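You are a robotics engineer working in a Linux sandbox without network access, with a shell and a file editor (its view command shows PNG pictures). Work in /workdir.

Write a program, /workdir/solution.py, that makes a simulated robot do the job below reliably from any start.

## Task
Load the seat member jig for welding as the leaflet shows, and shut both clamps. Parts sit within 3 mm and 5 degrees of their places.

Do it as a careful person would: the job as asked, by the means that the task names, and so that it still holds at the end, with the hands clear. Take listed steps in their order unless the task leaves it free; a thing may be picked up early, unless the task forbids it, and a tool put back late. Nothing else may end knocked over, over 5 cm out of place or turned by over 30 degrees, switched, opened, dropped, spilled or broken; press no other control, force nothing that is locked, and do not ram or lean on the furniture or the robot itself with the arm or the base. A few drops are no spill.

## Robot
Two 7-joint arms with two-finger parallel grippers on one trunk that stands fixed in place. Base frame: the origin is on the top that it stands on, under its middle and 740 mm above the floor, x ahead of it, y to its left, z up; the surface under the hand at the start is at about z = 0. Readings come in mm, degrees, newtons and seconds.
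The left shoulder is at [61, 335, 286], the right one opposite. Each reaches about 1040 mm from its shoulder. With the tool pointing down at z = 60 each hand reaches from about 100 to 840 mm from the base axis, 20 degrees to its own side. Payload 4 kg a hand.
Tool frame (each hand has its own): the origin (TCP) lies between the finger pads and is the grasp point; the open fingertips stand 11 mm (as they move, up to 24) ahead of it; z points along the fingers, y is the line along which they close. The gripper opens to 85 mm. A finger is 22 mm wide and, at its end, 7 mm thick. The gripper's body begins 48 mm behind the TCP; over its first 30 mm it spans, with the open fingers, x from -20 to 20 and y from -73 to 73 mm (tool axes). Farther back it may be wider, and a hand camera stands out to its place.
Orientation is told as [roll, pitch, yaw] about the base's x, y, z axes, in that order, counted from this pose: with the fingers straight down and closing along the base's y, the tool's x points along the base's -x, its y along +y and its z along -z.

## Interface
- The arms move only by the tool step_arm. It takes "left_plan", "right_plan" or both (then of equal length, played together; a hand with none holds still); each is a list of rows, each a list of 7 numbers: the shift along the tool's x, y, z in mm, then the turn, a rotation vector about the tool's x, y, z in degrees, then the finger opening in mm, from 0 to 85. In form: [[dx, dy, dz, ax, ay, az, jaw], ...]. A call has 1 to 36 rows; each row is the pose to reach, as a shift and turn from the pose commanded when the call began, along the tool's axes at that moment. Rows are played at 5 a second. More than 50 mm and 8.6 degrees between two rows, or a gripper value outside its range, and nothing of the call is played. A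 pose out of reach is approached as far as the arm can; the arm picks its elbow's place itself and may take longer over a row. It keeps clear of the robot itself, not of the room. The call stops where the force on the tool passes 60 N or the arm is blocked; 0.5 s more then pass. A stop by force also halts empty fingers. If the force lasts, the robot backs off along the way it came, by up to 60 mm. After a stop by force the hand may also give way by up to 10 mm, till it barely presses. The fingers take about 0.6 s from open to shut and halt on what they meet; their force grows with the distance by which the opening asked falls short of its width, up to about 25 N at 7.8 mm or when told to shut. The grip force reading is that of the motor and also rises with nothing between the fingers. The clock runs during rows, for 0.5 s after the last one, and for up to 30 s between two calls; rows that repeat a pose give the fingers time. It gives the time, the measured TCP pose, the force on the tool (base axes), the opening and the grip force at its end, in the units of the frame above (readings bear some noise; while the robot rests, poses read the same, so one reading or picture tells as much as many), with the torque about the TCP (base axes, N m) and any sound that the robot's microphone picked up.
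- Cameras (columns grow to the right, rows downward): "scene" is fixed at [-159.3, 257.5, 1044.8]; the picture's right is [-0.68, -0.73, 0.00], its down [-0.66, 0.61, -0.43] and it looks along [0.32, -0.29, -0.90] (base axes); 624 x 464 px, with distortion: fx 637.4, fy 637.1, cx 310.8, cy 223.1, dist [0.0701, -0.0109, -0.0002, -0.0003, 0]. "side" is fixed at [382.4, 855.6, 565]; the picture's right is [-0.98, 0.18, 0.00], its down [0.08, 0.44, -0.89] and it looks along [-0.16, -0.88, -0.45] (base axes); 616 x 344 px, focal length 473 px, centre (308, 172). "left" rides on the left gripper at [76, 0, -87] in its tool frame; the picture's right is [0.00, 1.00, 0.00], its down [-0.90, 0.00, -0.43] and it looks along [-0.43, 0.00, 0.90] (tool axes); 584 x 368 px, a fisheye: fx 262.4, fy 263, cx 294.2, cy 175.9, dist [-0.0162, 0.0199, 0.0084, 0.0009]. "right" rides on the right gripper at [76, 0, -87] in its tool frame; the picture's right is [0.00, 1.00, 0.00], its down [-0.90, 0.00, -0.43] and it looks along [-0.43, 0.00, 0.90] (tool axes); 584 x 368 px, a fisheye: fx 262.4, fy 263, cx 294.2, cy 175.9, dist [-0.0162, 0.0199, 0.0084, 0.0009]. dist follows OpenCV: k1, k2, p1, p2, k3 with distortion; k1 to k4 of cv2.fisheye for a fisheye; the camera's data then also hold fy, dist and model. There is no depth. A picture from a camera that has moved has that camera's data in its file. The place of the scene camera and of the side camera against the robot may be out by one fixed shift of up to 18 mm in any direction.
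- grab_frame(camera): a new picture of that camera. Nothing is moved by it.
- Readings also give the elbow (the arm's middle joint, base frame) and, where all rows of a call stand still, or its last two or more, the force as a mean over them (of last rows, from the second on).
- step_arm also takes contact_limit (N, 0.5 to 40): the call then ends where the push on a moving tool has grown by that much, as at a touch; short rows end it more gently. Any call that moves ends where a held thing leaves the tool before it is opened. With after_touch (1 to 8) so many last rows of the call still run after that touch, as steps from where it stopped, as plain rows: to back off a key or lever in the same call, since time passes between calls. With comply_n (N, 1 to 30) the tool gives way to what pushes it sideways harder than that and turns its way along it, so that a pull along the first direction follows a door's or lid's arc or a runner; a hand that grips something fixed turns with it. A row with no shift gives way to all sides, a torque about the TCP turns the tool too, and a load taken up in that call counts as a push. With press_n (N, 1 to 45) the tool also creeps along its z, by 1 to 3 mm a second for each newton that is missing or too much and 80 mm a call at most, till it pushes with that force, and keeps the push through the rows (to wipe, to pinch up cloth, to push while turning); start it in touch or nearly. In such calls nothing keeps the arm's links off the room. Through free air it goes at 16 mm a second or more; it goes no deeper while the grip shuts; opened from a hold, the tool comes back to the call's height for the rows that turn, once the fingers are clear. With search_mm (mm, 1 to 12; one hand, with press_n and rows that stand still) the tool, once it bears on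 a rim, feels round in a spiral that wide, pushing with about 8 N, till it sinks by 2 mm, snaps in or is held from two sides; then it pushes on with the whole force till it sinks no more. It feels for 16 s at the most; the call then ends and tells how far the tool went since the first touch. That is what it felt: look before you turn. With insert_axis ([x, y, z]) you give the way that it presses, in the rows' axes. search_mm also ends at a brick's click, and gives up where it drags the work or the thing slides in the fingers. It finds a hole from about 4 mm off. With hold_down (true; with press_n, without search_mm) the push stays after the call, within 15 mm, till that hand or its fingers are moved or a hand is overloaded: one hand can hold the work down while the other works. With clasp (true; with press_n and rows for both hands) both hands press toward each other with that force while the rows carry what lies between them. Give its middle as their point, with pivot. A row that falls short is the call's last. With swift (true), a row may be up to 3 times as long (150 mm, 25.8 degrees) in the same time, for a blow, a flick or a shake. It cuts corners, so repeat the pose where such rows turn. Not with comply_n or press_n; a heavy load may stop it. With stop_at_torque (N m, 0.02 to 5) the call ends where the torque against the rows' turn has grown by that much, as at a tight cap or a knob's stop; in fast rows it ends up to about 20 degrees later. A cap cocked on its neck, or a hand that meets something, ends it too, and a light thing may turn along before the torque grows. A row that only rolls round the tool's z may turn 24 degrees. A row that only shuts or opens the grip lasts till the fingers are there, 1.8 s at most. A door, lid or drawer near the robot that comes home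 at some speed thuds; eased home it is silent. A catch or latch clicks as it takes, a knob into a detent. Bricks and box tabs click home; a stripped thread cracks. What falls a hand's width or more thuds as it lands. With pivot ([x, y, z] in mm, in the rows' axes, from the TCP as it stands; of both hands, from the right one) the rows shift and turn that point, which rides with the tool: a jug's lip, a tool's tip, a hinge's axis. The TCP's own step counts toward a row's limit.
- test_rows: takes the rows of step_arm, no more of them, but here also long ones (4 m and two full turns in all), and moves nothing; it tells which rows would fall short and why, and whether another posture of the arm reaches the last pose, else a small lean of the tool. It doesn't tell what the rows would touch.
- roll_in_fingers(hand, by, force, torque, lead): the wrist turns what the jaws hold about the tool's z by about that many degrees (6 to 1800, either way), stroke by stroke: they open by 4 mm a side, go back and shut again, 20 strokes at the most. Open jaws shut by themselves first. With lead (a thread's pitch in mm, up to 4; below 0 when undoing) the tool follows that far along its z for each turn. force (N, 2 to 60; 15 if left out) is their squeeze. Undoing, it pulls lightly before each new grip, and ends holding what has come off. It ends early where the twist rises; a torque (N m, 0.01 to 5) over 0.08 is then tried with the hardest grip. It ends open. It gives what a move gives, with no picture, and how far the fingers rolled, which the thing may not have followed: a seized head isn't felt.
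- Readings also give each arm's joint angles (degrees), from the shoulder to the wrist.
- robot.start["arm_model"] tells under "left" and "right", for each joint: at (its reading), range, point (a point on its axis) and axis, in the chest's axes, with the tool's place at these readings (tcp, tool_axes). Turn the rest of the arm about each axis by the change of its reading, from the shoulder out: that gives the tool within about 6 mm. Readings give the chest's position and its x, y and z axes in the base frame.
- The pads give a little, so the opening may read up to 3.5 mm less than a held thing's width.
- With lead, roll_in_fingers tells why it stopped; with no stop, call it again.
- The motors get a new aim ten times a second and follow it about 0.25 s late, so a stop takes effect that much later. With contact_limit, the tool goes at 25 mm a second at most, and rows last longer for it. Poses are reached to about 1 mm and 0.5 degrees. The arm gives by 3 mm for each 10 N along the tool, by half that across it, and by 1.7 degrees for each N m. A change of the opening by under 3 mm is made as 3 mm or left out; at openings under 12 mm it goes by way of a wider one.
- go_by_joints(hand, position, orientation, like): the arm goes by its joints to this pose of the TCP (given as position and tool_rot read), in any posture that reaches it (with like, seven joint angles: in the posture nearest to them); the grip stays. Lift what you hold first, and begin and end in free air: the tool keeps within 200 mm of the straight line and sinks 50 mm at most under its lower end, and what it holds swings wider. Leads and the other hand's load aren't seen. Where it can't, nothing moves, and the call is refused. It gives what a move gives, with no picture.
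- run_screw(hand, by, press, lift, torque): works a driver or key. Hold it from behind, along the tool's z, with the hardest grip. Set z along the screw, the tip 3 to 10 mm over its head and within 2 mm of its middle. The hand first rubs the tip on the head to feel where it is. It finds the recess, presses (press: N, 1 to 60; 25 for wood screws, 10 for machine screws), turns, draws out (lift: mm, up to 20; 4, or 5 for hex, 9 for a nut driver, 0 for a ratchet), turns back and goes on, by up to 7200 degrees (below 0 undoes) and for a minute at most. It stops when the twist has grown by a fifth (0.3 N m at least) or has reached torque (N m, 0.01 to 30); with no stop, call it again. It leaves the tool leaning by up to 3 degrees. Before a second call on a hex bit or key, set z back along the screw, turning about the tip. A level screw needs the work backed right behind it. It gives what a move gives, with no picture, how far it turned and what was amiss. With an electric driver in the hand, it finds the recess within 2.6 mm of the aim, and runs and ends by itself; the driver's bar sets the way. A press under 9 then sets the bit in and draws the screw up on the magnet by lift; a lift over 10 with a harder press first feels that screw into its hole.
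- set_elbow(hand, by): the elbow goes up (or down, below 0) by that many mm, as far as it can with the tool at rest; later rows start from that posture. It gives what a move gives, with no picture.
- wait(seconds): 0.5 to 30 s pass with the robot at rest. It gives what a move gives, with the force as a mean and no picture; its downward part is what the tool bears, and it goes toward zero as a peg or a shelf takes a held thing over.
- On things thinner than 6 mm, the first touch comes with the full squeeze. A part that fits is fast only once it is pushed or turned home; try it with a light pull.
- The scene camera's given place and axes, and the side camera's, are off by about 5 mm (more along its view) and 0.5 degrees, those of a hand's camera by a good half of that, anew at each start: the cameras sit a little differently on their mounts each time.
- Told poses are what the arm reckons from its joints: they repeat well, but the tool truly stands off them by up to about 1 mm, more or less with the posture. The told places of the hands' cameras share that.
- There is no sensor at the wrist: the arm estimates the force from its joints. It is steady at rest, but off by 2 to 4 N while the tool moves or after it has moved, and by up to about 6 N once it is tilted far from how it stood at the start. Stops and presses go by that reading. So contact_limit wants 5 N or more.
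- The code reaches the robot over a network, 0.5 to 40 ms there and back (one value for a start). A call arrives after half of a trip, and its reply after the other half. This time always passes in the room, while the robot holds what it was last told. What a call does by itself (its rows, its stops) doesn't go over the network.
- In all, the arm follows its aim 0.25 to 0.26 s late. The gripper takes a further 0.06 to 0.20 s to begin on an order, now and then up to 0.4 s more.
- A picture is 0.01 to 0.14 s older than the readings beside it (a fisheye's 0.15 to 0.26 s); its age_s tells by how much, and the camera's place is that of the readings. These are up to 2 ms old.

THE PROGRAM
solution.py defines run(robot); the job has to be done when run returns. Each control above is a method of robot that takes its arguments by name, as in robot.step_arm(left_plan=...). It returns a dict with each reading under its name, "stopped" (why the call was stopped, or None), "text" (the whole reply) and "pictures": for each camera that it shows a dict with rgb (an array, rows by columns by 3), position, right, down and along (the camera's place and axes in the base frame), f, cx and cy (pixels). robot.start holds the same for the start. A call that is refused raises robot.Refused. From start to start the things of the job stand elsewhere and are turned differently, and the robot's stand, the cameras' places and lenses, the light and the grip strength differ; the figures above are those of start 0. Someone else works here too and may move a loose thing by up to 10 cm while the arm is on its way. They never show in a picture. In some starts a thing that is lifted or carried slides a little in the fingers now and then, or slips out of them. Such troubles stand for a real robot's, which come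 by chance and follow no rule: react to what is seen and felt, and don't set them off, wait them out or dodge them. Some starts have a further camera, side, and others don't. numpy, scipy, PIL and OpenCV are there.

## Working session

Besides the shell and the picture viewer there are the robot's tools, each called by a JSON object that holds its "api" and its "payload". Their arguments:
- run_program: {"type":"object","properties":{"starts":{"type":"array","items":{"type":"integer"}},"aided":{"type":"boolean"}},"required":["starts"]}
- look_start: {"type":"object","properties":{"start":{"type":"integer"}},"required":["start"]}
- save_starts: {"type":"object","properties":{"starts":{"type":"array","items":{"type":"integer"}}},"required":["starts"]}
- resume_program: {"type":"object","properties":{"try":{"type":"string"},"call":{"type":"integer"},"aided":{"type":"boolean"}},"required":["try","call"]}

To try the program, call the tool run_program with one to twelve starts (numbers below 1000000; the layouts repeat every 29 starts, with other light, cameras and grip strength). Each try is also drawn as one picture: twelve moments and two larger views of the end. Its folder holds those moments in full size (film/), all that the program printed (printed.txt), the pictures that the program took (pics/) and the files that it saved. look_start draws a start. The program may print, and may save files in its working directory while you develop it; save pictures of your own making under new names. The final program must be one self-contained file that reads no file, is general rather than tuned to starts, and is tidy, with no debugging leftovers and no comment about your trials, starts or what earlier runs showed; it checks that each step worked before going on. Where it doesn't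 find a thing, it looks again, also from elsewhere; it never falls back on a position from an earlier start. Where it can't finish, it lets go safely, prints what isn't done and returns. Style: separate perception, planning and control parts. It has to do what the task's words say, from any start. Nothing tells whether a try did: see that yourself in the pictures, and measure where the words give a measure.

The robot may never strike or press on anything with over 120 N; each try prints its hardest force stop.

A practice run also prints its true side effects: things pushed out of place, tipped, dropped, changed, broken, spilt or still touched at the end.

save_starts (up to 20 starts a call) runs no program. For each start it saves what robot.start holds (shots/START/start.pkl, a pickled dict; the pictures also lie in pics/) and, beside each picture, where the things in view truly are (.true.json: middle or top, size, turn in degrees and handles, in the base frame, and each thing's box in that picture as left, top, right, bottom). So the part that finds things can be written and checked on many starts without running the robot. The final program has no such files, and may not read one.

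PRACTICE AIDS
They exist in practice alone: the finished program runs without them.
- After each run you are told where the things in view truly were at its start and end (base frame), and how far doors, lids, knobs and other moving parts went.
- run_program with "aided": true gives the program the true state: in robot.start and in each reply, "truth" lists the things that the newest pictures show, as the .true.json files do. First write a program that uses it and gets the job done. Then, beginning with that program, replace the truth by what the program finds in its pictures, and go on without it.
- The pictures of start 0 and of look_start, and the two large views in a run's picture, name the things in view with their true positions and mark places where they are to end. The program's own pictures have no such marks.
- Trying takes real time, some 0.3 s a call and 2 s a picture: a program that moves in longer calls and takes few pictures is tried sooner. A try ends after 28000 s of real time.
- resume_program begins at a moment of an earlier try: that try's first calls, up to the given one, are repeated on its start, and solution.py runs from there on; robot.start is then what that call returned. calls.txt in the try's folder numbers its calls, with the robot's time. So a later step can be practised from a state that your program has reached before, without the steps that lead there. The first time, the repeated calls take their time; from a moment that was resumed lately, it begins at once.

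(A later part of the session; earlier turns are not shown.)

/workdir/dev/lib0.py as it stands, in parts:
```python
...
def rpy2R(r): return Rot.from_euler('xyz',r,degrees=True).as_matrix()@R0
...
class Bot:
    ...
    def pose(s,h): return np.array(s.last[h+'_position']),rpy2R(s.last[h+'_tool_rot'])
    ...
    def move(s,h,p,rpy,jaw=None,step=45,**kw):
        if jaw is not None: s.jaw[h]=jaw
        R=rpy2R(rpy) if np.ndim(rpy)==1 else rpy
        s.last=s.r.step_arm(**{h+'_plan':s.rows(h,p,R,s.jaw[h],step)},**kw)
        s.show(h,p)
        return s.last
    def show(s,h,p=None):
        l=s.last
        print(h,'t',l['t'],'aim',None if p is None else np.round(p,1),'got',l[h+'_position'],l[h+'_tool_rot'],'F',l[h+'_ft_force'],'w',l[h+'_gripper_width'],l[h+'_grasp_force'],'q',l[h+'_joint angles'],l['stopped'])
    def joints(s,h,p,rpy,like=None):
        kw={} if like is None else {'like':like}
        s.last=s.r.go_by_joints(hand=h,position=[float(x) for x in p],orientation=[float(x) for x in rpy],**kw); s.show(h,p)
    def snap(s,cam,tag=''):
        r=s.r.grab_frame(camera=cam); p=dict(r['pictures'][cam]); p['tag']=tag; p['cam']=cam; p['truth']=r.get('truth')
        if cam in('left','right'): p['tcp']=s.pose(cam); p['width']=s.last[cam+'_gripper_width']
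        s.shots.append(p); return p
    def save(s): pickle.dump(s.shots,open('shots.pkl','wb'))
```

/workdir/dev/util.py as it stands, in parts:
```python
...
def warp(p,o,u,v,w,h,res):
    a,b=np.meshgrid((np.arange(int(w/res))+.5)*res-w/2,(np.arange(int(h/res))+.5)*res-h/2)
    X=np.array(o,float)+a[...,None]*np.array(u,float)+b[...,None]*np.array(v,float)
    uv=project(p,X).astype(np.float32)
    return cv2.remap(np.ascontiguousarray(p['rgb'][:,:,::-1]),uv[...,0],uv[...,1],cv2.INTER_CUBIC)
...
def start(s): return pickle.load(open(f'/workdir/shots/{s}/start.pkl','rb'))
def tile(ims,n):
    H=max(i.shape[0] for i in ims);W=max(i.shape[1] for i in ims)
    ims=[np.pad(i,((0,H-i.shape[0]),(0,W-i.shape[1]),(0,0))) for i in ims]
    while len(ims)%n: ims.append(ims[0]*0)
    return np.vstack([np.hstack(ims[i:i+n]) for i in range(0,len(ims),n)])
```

View /workdir/pics/m.png

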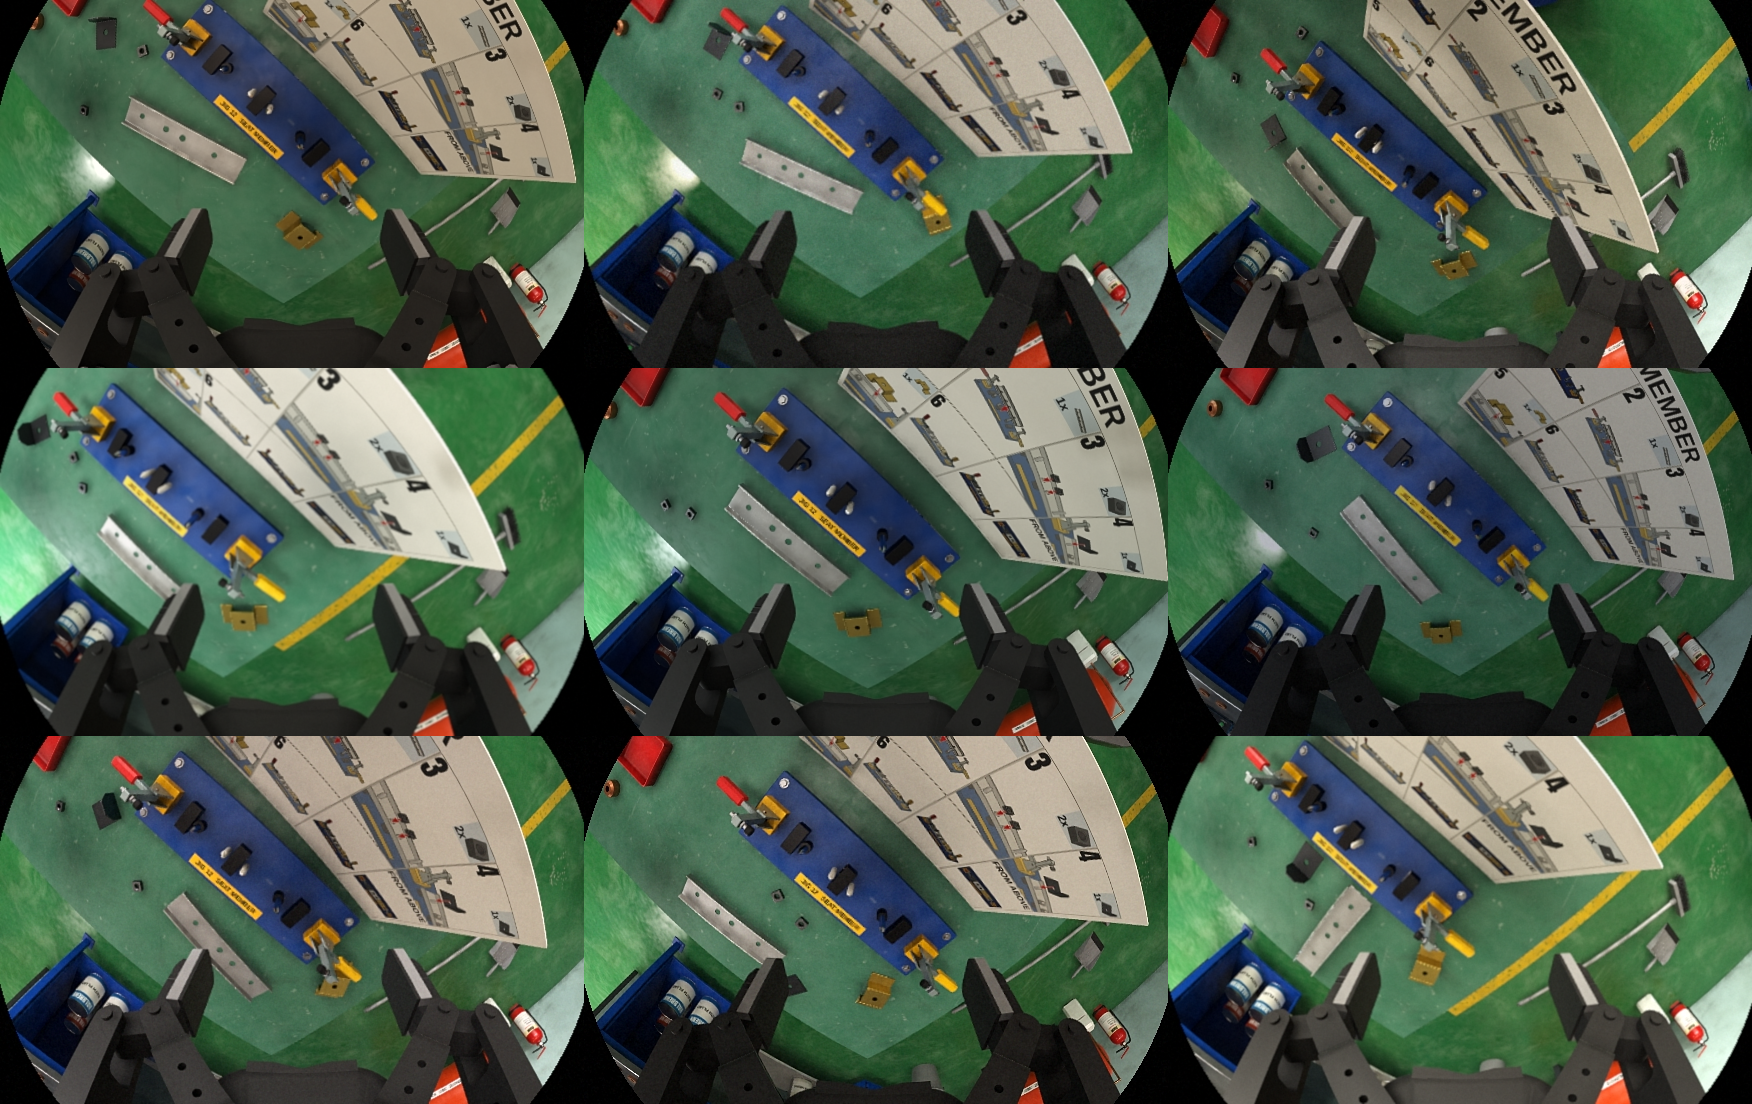

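```bash
cd /workdir; cat > dev/e2.py <<'E'
def run(robot):
    b=Bot(robot); h='left'
    O=np.array([435,413.5,0]);U=np.array([1,1,0])/2**.5;V=np.array([-1,1,0])/2**.5
    J=lambda u,v,z:O+u*U+v*V+[0,0,z]
    def go(p,rpy,tag=None):
        rows=b.rows(h,p,rpy2R(rpy),85)
        t=robot.test_rows(left_plan=rows)
        print('TEST',{k:v for k,v in t.items() if k not in('truth','pictures','text')})
        b.move(h,p,rpy)
        if np.linalg.norm(b.pose(h)[0]-p)>5 or np.abs(b.pose(h)[1]-rpy2R(rpy)).max()>.05:
            try: b.joints(h,p,rpy)
            except robot.Refused as e: print('refused',e)
        if tag:
            b.last=robot.wait(seconds=0.5); b.show(h); b.snap(h,tag)
    def cam(c,rpy,tag): go(np.array(c)-rpy2R(rpy)@[76,0,-87],rpy,tag)
    go(J(0,-20,260),[0,0,45],'j45')
    go(J(60,0,160),[0,0,45],'j45b')
    go(J(0,-90,220),[0,0,-45],'j-45')
    go([490,244,200],[0,0,-30])
    go([530,220,120],[0,0,-30],'ch1')
    go([500,260,110],[0,0,60],'ch2')
    go([697,440,200],[0,0,46])
    go([710,481,60],[0,0,46],'g1')
    go([710,455,110],[0,0,46])
    go([710,455,110],[0,0,-44],'g2')
    go([680,485,130],[0,0,-44],'g2b')
    go([600,300,220],[0,0,0])
    go([440,9,200],[0,0,-25])
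    go([450,-7,45],[0,0,-25],'n1')
    go([400,16,40],[0,0,-25],'n2')
    go([330,60,150],[0,0,-96])
    go([270,70,75],[0,0,-96],'a1')
    go([275,130,75],[0,0,-96],'a2')
    go([300,90,90],[0,0,-176],'a3')
    go([450,200,280],[0,0,-90])
    go(J(0,-60,280),[0,0,20])
    go(J(0,-30,260),[0,0,135],'j135')
    for u in(-170,-50,60,170): go(J(u,50,160),[0,0,135],f'top{u}')
    go(J(170,-100,200),[0,0,135])
    for u in(190,60,-50,-190): cam(J(u,-210,110),[0,-50,135],f'side{u}')
    go(J(-100,-100,260),[0,0,135])
    b.save()
E
cat dev/lib0.py dev/e2.py > solution.py
```

```text
(no output)
```

{"api": "run_program", "payload": {"starts": [1], "aided": true}}

```text
start 1: the program ran to its end; ended at 134 s after 120 calls; force stops 0; side effects: none; picture: runs/005_start1/film.png
truly, at the start (base frame, mm): pressed channel middle [490.0, 244.0, 8.0], turned 60.0 degrees; dark angle bracket middle [270.0, 93.0, 21.0], turned 174.0 degrees; gold bridge bracket middle [697.0, 468.0, 13.0], turned 46.0 degrees; large weld nut middle [415.0, 9.0, 5.0], turned 65.0 degrees; large weld nut middle [320.0, 181.0, 5.0], turned -169.0 degrees; leaflet middle [348.0, 621.0, 133.0], turned 47.0 degrees; yellow hold-down clamp middle [583.0, 561.0, 75.0], turned to 95.0 degrees (shut 0.0, open 95.0); red hold-down clamp middle [287.0, 265.0, 74.0], turned to 95.0 degrees (shut 0.0, open 95.0); copper crown middle [194.0, -110.0, 11.0], turned 45.0 degrees; red scrap tray middle [145.0, 11.0, 14.0], turned 45.0 degrees
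truly, at the end (base frame, mm): pressed channel middle [490.0, 244.0, 8.0], turned 60.0 degrees; dark angle bracket middle [270.0, 93.0, 21.0], turned 174.0 degrees; gold bridge bracket middle [697.0, 468.0, 13.0], turned 46.0 degrees; large weld nut middle [415.0, 9.0, 5.0], turned 65.0 degrees; large weld nut middle [320.0, 181.0, 5.0], turned -169.0 degrees; red hold-down clamp middle [287.0, 265.0, 74.0], turned to 95.0 degrees (shut 0.0, open 95.0); yellow hold-down clamp middle [583.0, 561.0, 75.0], turned to 95.0 degrees (shut 0.0, open 95.0); copper crown middle [194.0, -110.0, 11.0], turned 45.0 degrees; red scrap tray middle [145.0, 11.0, 14.0], turned 45.0 degrees; leaflet middle [348.0, 621.0, 133.0], turned 47.0 degrees
truly, parts that move: yellow hold-down clamp turns from 0 (shut) to 95 (open) degrees: 95 at the start, 95 to 95 on the way, 95 at the end; red hold-down clamp turns from 0 (shut) to 95 (open) degrees: 95 at the start, 95 to 95 on the way, 95 at the end
 'every row is in reach': ''}
left t 112.3 aim [625.9 463.  200. ] got [625.7, 462.8, 200.0] [0.0, -0.1, 135.0] F [-0.9, 0.2, -1.4] w 85.1 0.1 q [137.7, -56.2, 112.1, 66.5, 50.5, 86.4, 29.0] None
TEST {'stopped': None, 'left hand would fall short': 'row 7 (row 7: joint 1, 6 at its end (1 is at the shoulder); short by 9.0 mm and 5.0 degrees; no clear posture reaches the last pose from here; it does with the tool turned by [7.0, -7.0, -11.0] degrees about the base axes)'}
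left t 114.4 aim [636.2 481.  112.3] got [633.8, 479.0, 120.5] [0.1, -44.6, 134.7] F [-0.4, -2.0, -0.9] w 85.1 0.0 q [175.5, -80.1, 152.9, 15.9, 59.2, 117.7, 49.6] None
refused it found no way there; nothing moved
left t 115.5 aim None got [633.9, 479.3, 120.8] [0.1, -44.6, 134.7] F [-0.4, -1.9, -0.9] w 85.1 0.2 q [175.4, -80.0, 152.8, 16.0, 59.2, 117.6, 49.6] None
TEST {'stopped': None, 'every row is in reach': ''}
left t 116.8 aim [544.2 389.1 112.3] got [543.9, 389.2, 113.1] [-1.2, -50.2, 135.6] F [-0.2, -2.8, -1.4] w 85.1 0.0 q [175.8, -68.7, 147.6, 54.1, 51.2, 112.0, 20.0] None
left t 117.8 aim None got [543.9, 389.2, 111.9] [-0.7, -50.2, 135.4] F [0.5, -1.7, 0.1] w 85.1 0.0 q [175.7, -69.0, 147.6, 53.7, 51.0, 112.2, 20.2] None
TEST {'stopped': None, 'every row is in reach': ''}
left t 119.7 aim [466.5 311.3 112.3] got [466.1, 311.0, 110.9] [0.4, -50.0, 134.9] F [-0.7, -1.1, -0.1] w 85.1 0.1 q [175.4, -66.3, 135.3, 71.4, 47.1, 110.8, -0.3] None
left t 120.8 aim None got [466.2, 311.0, 111.1] [0.3, -50.0, 134.9] F [-0.7, -1.2, -0.2] w 85.1 0.1 q [175.4, -66.2, 135.2, 71.4, 47.1, 110.8, -0.3] None
TEST {'stopped': None, 'left hand would fall short': 'row 4 (row 4: joint 1, 6 at its end (1 is at the shoulder); short by 11.0 mm and 0.0 degrees; another posture of the arm reaches the last pose)'}
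left t 122.1 aim [367.5 212.3 112.3] got [374.5, 220.6, 112.3] [0.2, -49.8, 134.9] F [-0.3, -1.8, -1.1] w 85.1 0.1 q [175.4, -76.5, 107.4, 84.3, 48.3, 117.5, -33.4] None
left t 131.2 aim [367.5 212.3 112.3] got [367.8, 212.2, 112.2] [-0.3, -49.8, 135.2] F [-0.1, -0.7, -0.5] w 85.1 0.1 q [16.4, 56.7, -26.7, 82.4, 24.2, 97.6, -6.2] None
left t 132.2 aim None got [367.9, 212.2, 112.3] [-0.3, -49.8, 135.3] F [-0.1, -0.7, -0.5] w 85.1 0.0 q [16.4, 56.7, -26.7, 82.4, 24.2, 97.6, -6.2] None
TEST {'stopped': None, 'every row is in reach': ''}
left t 134.1 aim [435.  272.1 260. ] got [435.5, 271.8, 259.1] [0.2, -0.1, 134.6] F [-0.3, 0.4, -0.2] w 85.1 0.0 q [-22.8, 17.2, -40.5, 100.0, 11.9, 67.4, 24.3] None
```

```bash
cd /workdir; grep -v "aim None" runs/005_start1/printed.txt | grep -v "every row" | sed 's/aim.*got//; s/F \[.*q / /' | cut -c1-260 | head -42; python3 - <<'E'
import sys;sys.path.insert(0,'dev')
from util import *
S={s['tag']:s for s in pickle.load(open('runs/005_start1/shots.pkl','rb'))}
f=lambda k,x0=0,x1=584,y1=260,z=1.6:cv2.resize(S[k]['rgb'][:y1,x0:x1][::-1,::-1,::-1],None,fx=z,fy=z,interpolation=cv2.INTER_CUBIC)
cv2.imwrite('pics/m.png',tile([f(k) for k in['side190','side60','side-50','side-190','top-50','top60']],2))
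cv2.imwrite('pics/m2.png',tile([f(k,140,450,240,2) for k in['ch1','ch2','g1','g2','n1','n2','a1','a2','a3']],3))
E
```

```text
left t 1.8  [449.7, 398.5, 259.9] [-0.2, 0.0, 45.2]  [44.0, 35.0, 87.5, 100.2, -35.8, 80.2, -175.3] None
left t 4.1  [477.1, 456.7, 159.7] [0.1, -0.2, 44.9]  [29.0, 48.7, 80.7, 103.2, -50.3, 74.2, -159.9] None
left t 8.1  [498.6, 349.6, 220.2] [0.1, 0.2, -44.9]  [38.5, 32.8, 64.4, 96.6, -31.0, 70.7, -102.2] None
left t 10.4  [489.9, 243.7, 200.3] [-0.1, 0.0, -30.4]  [53.8, 36.7, 68.6, 98.9, -36.3, 70.2, -125.5] None
left t 11.6  [530.4, 220.2, 119.8] [-0.2, 0.3, -30.0]  [47.5, 46.6, 59.4, 95.8, -44.0, 64.4, -125.3] None
TEST {'stopped': None, 'left hand would fall short': 'row 9, 10, 11, 12 (row 9: the arm would meet the other arm; short by 6.0 mm and 10.0 degrees; another posture of the arm reaches the last pose)'}
left t 14.9  [510.8, 245.6, 113.3] [0.0, 0.0, 27.3]  [48.7, 46.9, 64.2, 101.8, -47.5, 63.2, -175.2] None
left t 29.7  [499.9, 260.6, 110.3] [0.2, 0.2, 60.2]  [2.2, 32.8, -9.6, 102.5, 7.0, 45.5, 104.6] None
left t 32.8  [697.0, 439.2, 200.4] [-0.1, 0.0, 45.9]  [-14.2, 53.1, -13.0, 43.4, 10.3, 84.2, 139.4] None
left t 34.3  [711.0, 480.3, 60.4] [-0.1, -0.1, 45.9]  [-17.5, 63.2, -12.6, 47.7, 11.9, 69.8, 141.7] None
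left t 36.3  [709.5, 455.3, 111.3] [0.3, -0.3, 46.0]  [-15.2, 59.3, -12.8, 46.9, 11.8, 74.8, 139.5] None
TEST {'stopped': None, 'left hand would fall short': 'row 9, 10, 11, 12 (row 9: joint 7 at its end (1 is at the shoulder); short by 1.0 mm and 9.0 degrees; another posture of the arm reaches the last pose)'}
left t 39.8  [709.5, 455.8, 109.2] [-0.1, 0.0, -12.1]  [-29.0, 84.0, -103.8, 45.6, 95.3, 104.1, 175.3] None
left t 56.0  [709.9, 455.2, 109.7] [-0.1, 0.0, -43.9]  [-17.7, 60.3, -19.8, 46.4, 17.6, 75.6, -133.1] None
left t 58.0  [679.9, 484.1, 130.4] [-0.1, -0.2, -43.9]  [-21.9, 55.4, -20.1, 53.3, 16.9, 73.6, -130.8] None
left t 60.9  [598.3, 300.4, 219.6] [0.3, -0.3, -0.1]  [12.5, 35.1, 16.7, 74.5, -9.7, 71.4, -175.6] None
TEST {'stopped': None, 'left hand would fall short': 'row 6, 7, 8 (row 6: the arm would meet the other arm; short by 17.0 mm and 1.0 degrees; no clear posture reaches the last pose from here; it does with the tool turned by [-5.0, 14.0, 0.0] degrees about the 
left t 62.8  [487.6, 96.3, 206.1] [-0.3, 0.0, -17.8]  [49.0, 31.1, 32.7, 87.9, -18.0, 66.2, -174.9] None
refused it found no way there; nothing moved
TEST {'stopped': None, 'left hand would fall short': 'row 1, 2, 3, 4, 5 (row 1: the arm would meet the other arm; short by 39.0 mm and 1.0 degrees; another posture of the arm reaches the last pose)'}
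left t 63.5  [487.8, 96.7, 206.1] [-0.3, 0.0, -17.8]  [48.8, 31.1, 32.6, 87.9, -18.1, 66.2, -174.8] None
refused it found no way there; nothing moved
TEST {'stopped': None, 'left hand would fall short': 'row 1, 2, 3, 4, 5 (row 1: the arm would meet the other arm; short by 41.0 mm and 1.0 degrees; no clear posture reaches the last pose from here; it does with the tool turned by [-5.0, 14.0, 0.0] degrees abou
left t 65.3  [487.8, 96.7, 206.1] [-0.3, 0.0, -17.8]  [48.8, 31.1, 32.6, 87.9, -18.1, 66.2, -174.8] None
refused it found no way there; nothing moved
TEST {'stopped': None, 'left hand would fall short': 'row 3, 4, 5, 6, 7, 8, 9, 10 (row 3: the arm would meet the other arm; short by 16.0 mm and 7.0 degrees; no clear posture reaches the last pose from here; it does with the tool turned by [-2.0, -15.0, 0.0] d
left t 67.5  [457.8, 89.4, 195.2] [-0.8, 1.7, -33.5]  [49.2, 29.6, 28.5, 91.5, -15.7, 64.6, -163.1] None
refused it found no way there; nothing moved
TEST {'stopped': None, 'left hand would fall short': 'row 1, 2, 3, 4, 5, 6, 7, 8 (row 1: the arm would meet the other arm; short by 27.0 mm and 7.0 degrees; another posture of the arm reaches the last pose)'}
left t 68.3  [456.6, 89.2, 195.0] [-0.9, 1.9, -33.9]  [49.0, 29.7, 28.3, 91.4, -15.7, 64.9, -162.7] None
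refused it found no way there; nothing moved
TEST {'stopped': None, 'left hand would fall short': 'row 1, 2, 3, 4, 5, 6, 7, 8 (row 1: the arm would meet the other arm; short by 23.0 mm and 6.0 degrees; another posture of the arm reaches the last pose)'}
left t 70.1  [453.5, 89.4, 192.5] [-1.3, 1.9, -35.4]  [48.8, 29.6, 27.8, 92.2, -15.8, 64.3, -161.2] None
left t 73.9  [275.6, 130.3, 74.7] [-0.1, 0.1, -95.8]  [44.3, 23.4, 2.2, 132.8, -2.1, 23.9, -124.5] None
left t 78.7  [299.8, 90.4, 90.2] [-0.1, 0.1, -176.1]  [14.3, 31.6, -41.7, 123.0, 35.1, 37.7, -84.5] None
TEST {'stopped': None, 'left hand would fall short': 'row 1, 2, 3, 4, 5, 6, 7, 8, 9, 10, 11 (row 1: the arm would meet the other arm; short by 15.0 mm and 5.0 degrees; another posture of the arm reaches the last pose)'}
left t 80.5  [305.1, 93.6, 97.1] [-0.1, 0.1, -173.2]  [13.2, 30.7, -41.8, 122.3, 33.3, 38.8, -84.7] None
left t 83.8  [449.8, 200.1, 279.9] [-0.2, 0.1, -90.0]  [7.5, 16.6, -14.3, 92.7, 4.3, 71.5, -112.6] None
left t 87.4  [477.7, 371.1, 280.1] [-0.4, -0.1, 19.7]  [32.4, 21.7, 54.5, 93.1, -18.6, 74.6, -174.6] None
TEST {'stopped': None, 'left hand would fall short': 'row 5, 6, 7, 8, 9, 10, 11, 12, 13, 14, 15 (row 5: the arm would meet the other arm; short by 1.0 mm and 5.0 degrees; another posture of the arm reaches the last pose)'}
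left t 89.0  [471.5, 376.8, 273.8] [-0.1, -0.1, 53.4]  [44.2, 49.7, 103.0, 95.3, -48.5, 96.3, -175.1] None
left t 99.3  [456.0, 392.0, 259.7] [0.1, -0.2, 135.0]  [118.0, -37.0, 96.5, 99.0, 37.5, 79.1, 16.7] None
```

View /workdir/pics/m.png

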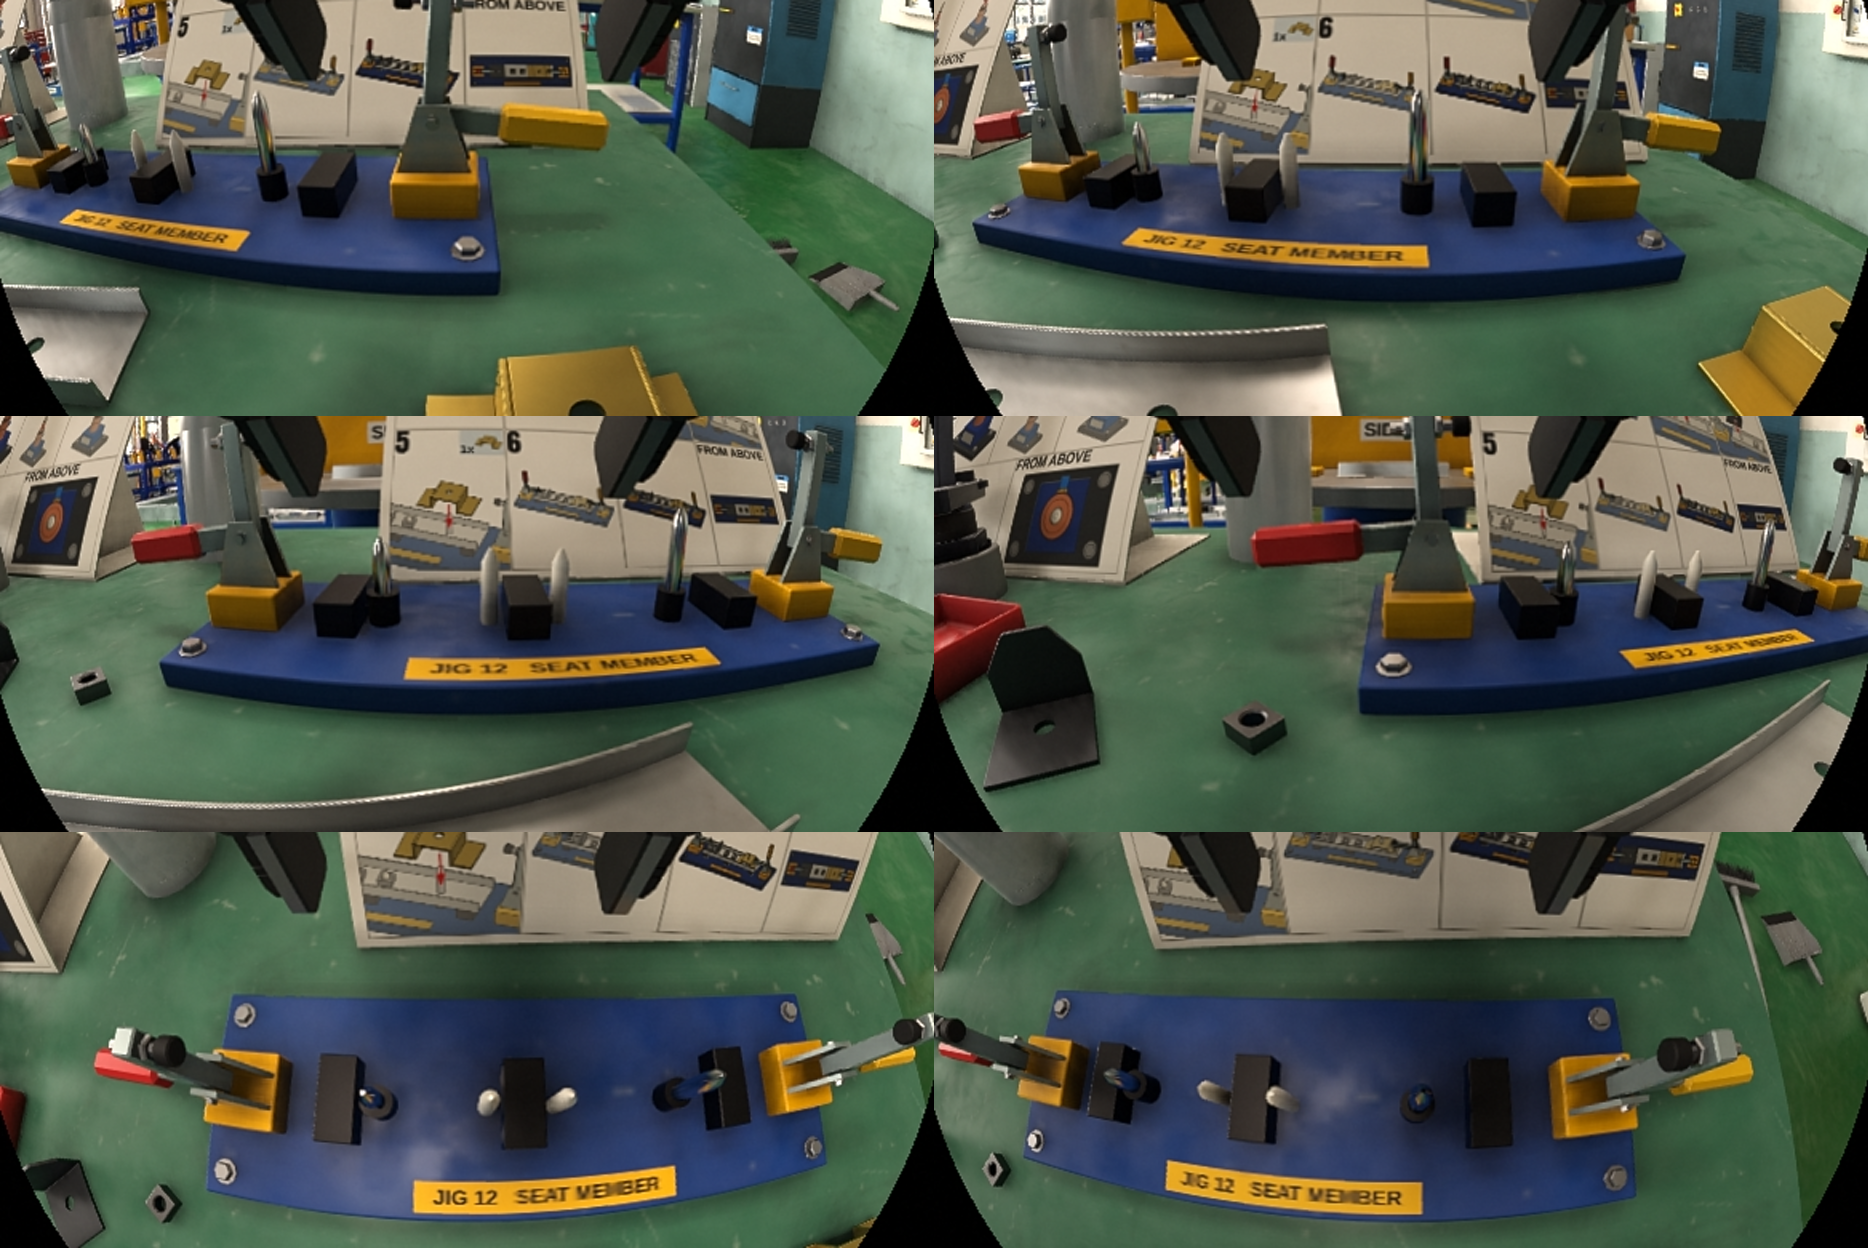

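View /workdir/pics/m2.png

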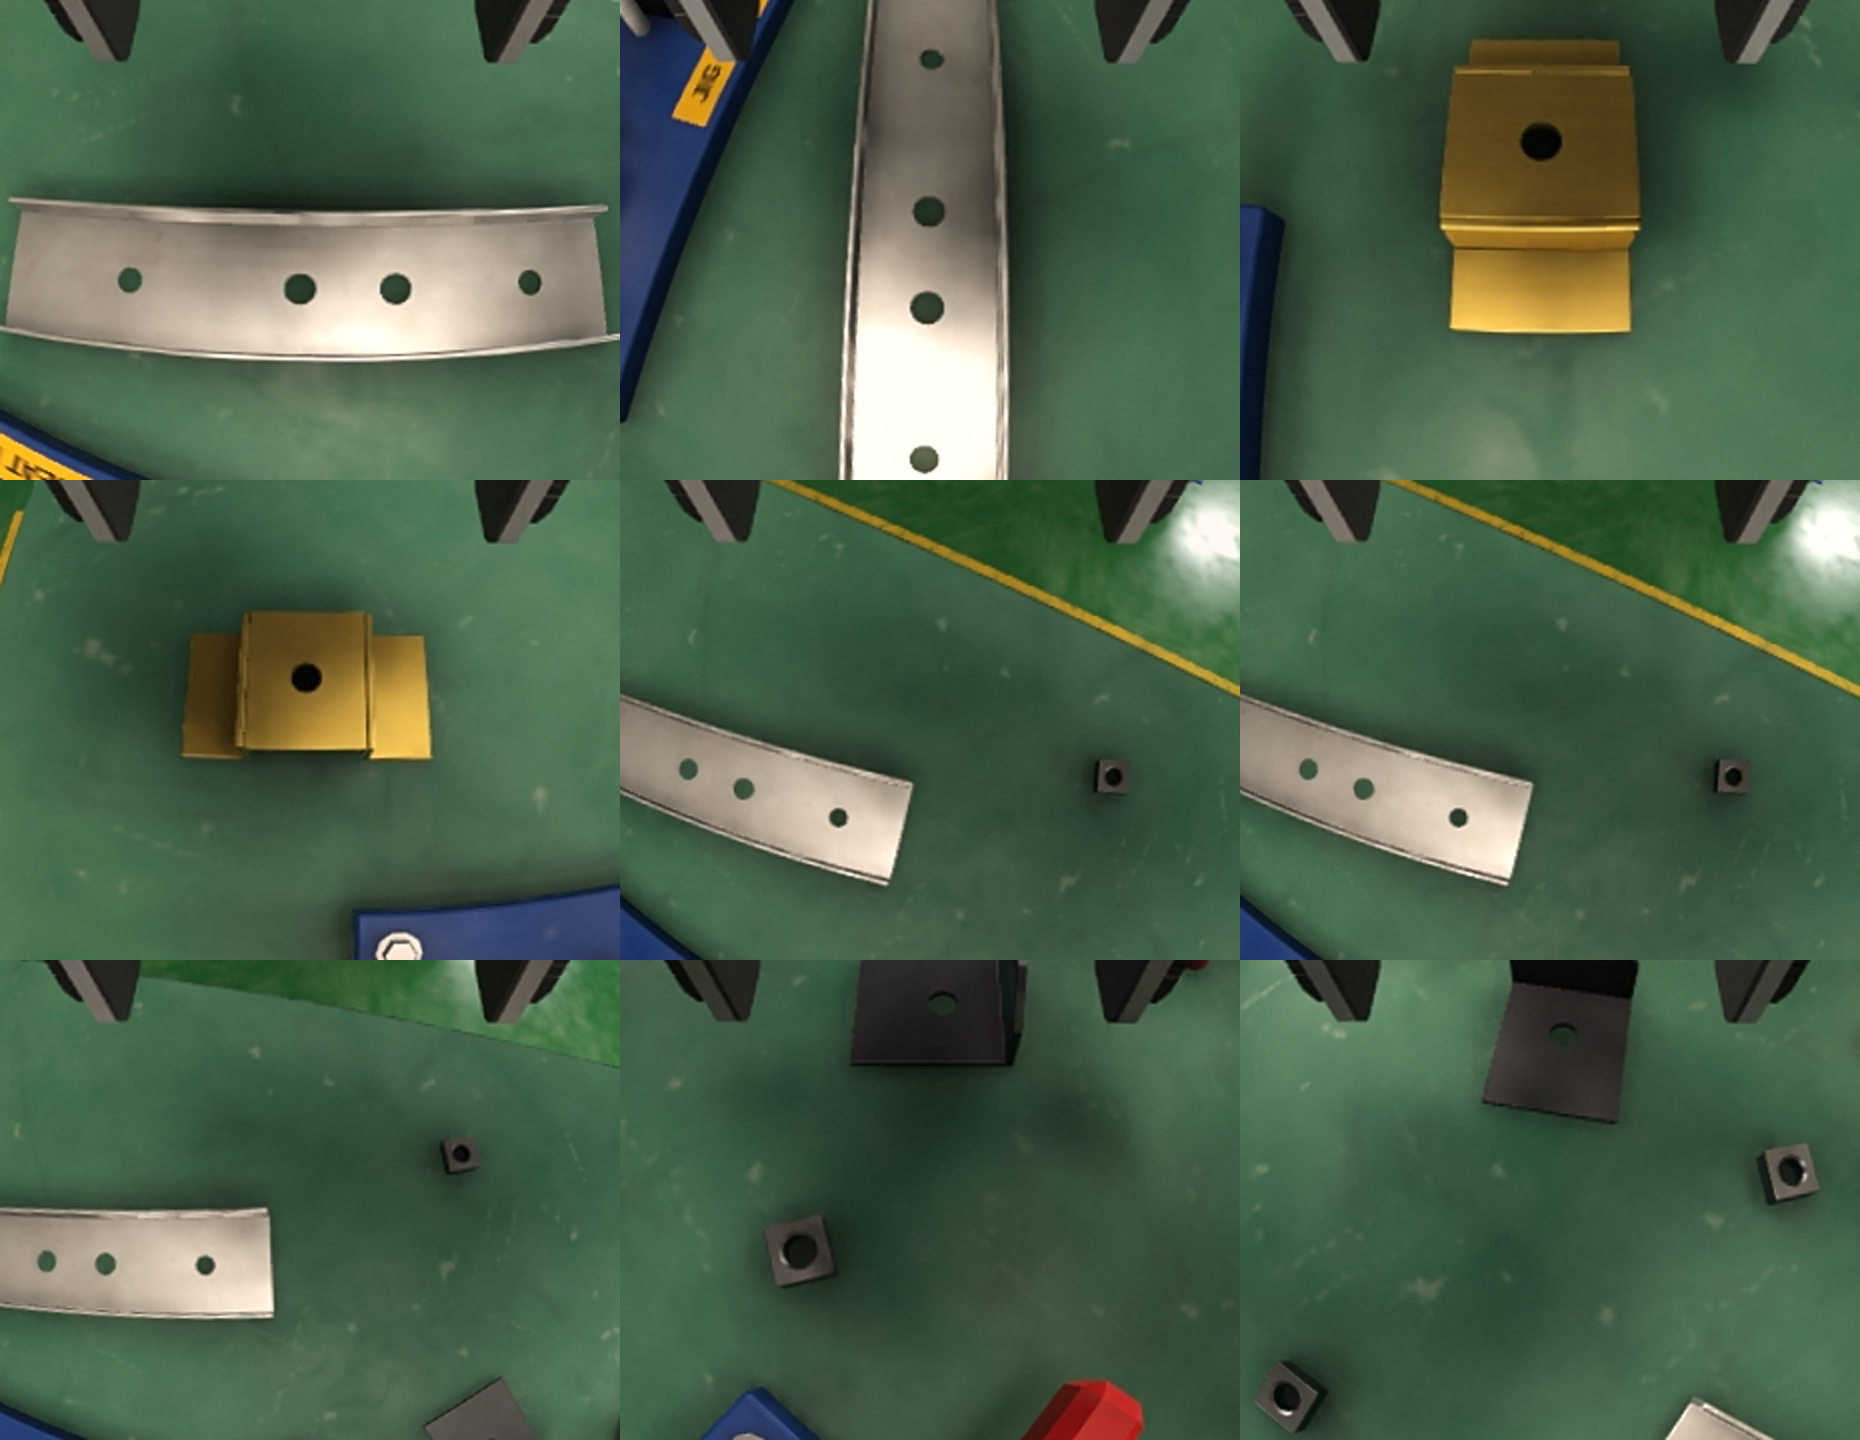

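```bash
cd /workdir; cat >> dev/util.py <<'E'
def grid(im,w,h,res,x0=0,y0=0,step=10,flip=True):
    im=im.copy();ov=im.copy()
    for x in np.arange(np.ceil((x0-w/2)/step)*step,x0+w/2,step):
        c=int(round((x-x0+w/2)/res-.5));cv2.line(ov,(c,0),(c,im.shape[0]),(255,255,255),1)
        if x%(2*step)==0: cv2.putText(im,str(int(x)),(c-12,12),0,.4,(0,255,255),1);cv2.putText(ov,str(int(x)),(c-12,12),0,.4,(0,255,255),1)
    for y in np.arange(np.ceil((y0-h/2)/step)*step,y0+h/2,step):
        r=int(round((h/2-(y-y0))/res-.5));cv2.line(ov,(0,r),(im.shape[1],r),(255,255,255),1)
        if y%(2*step)==0: cv2.putText(im,str(int(y)),(0,r+4),0,.4,(0,255,255),1);cv2.putText(ov,str(int(y)),(0,r+4),0,.4,(0,255,255),1)
    return cv2.addWeighted(im,.8,ov,.2,0)
def gam(im,g=.65): return (255*(im/255.)**g).astype(np.uint8)
E
python3 - <<'E'
import sys;sys.path.insert(0,'dev')
from util import *
S={s['tag']:s for s in pickle.load(open('runs/005_start1/shots.pkl','rb'))}
O=np.array([435,413.5,0]);U=np.array([1,1,0])/2**.5;V=np.array([-1,1,0])/2**.5;Z=np.array([0,0,1.])
for k in ['j45','top60','side60']:
    p=S[k];t,R=p['tcp'];print(R.T@(p['position']-t),R.T@p['right'],R.T@p['along'])
r=.27
a=[grid(gam(warp(S[k],O+U*x+Z*75,U,-Z,250,160,r)),250,160,r,x,75) for k,x in(('side-50',-125),('side60',125))]
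b=[grid(gam(warp(S[k],O+U*x+Z*16,U,-V,250,150,r)),250,150,r,x,0) for k,x in(('top-170',-125),('top170',125))]
cv2.imwrite('pics/m.png',tile(a+b,2))
E
```

```text
[ 77.92963131  -0.15411242 -84.664094  ] [-7.15657813e-04  1.00000142e+00  1.40811062e-03] [-0.43093096 -0.00151674  0.90246005]
[ 78.20601      0.27643411 -84.70061147] [-5.65685425e-04  9.99993948e-01  1.15468395e-03] [-0.42963808 -0.00125239  0.90300356]
[ 78.89718142  -0.16257733 -85.48256157] [ 6.95480503e-04  1.00002212e+00 -7.10431151e-04] [-0.42910382  0.00094982  0.90329691]
```

View /workdir/pics/m.png

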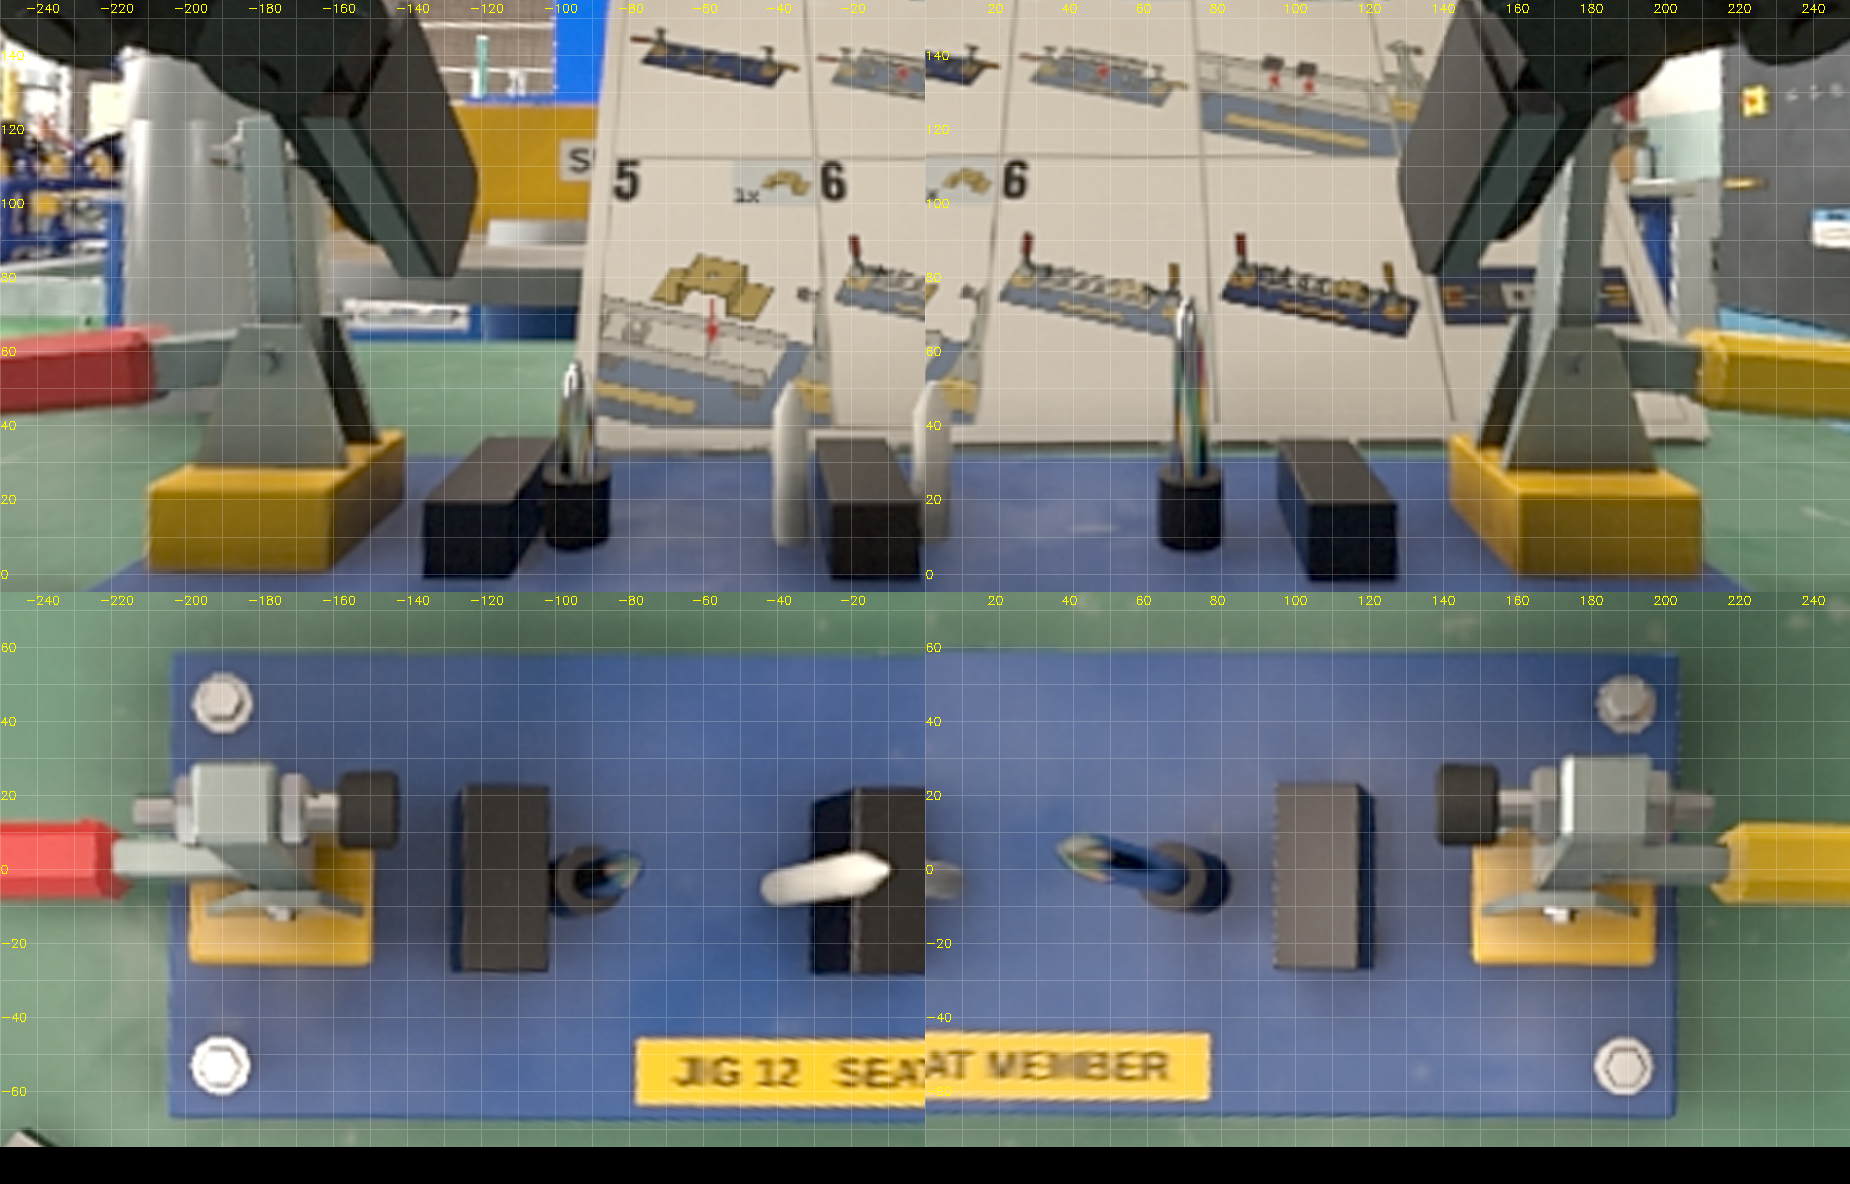

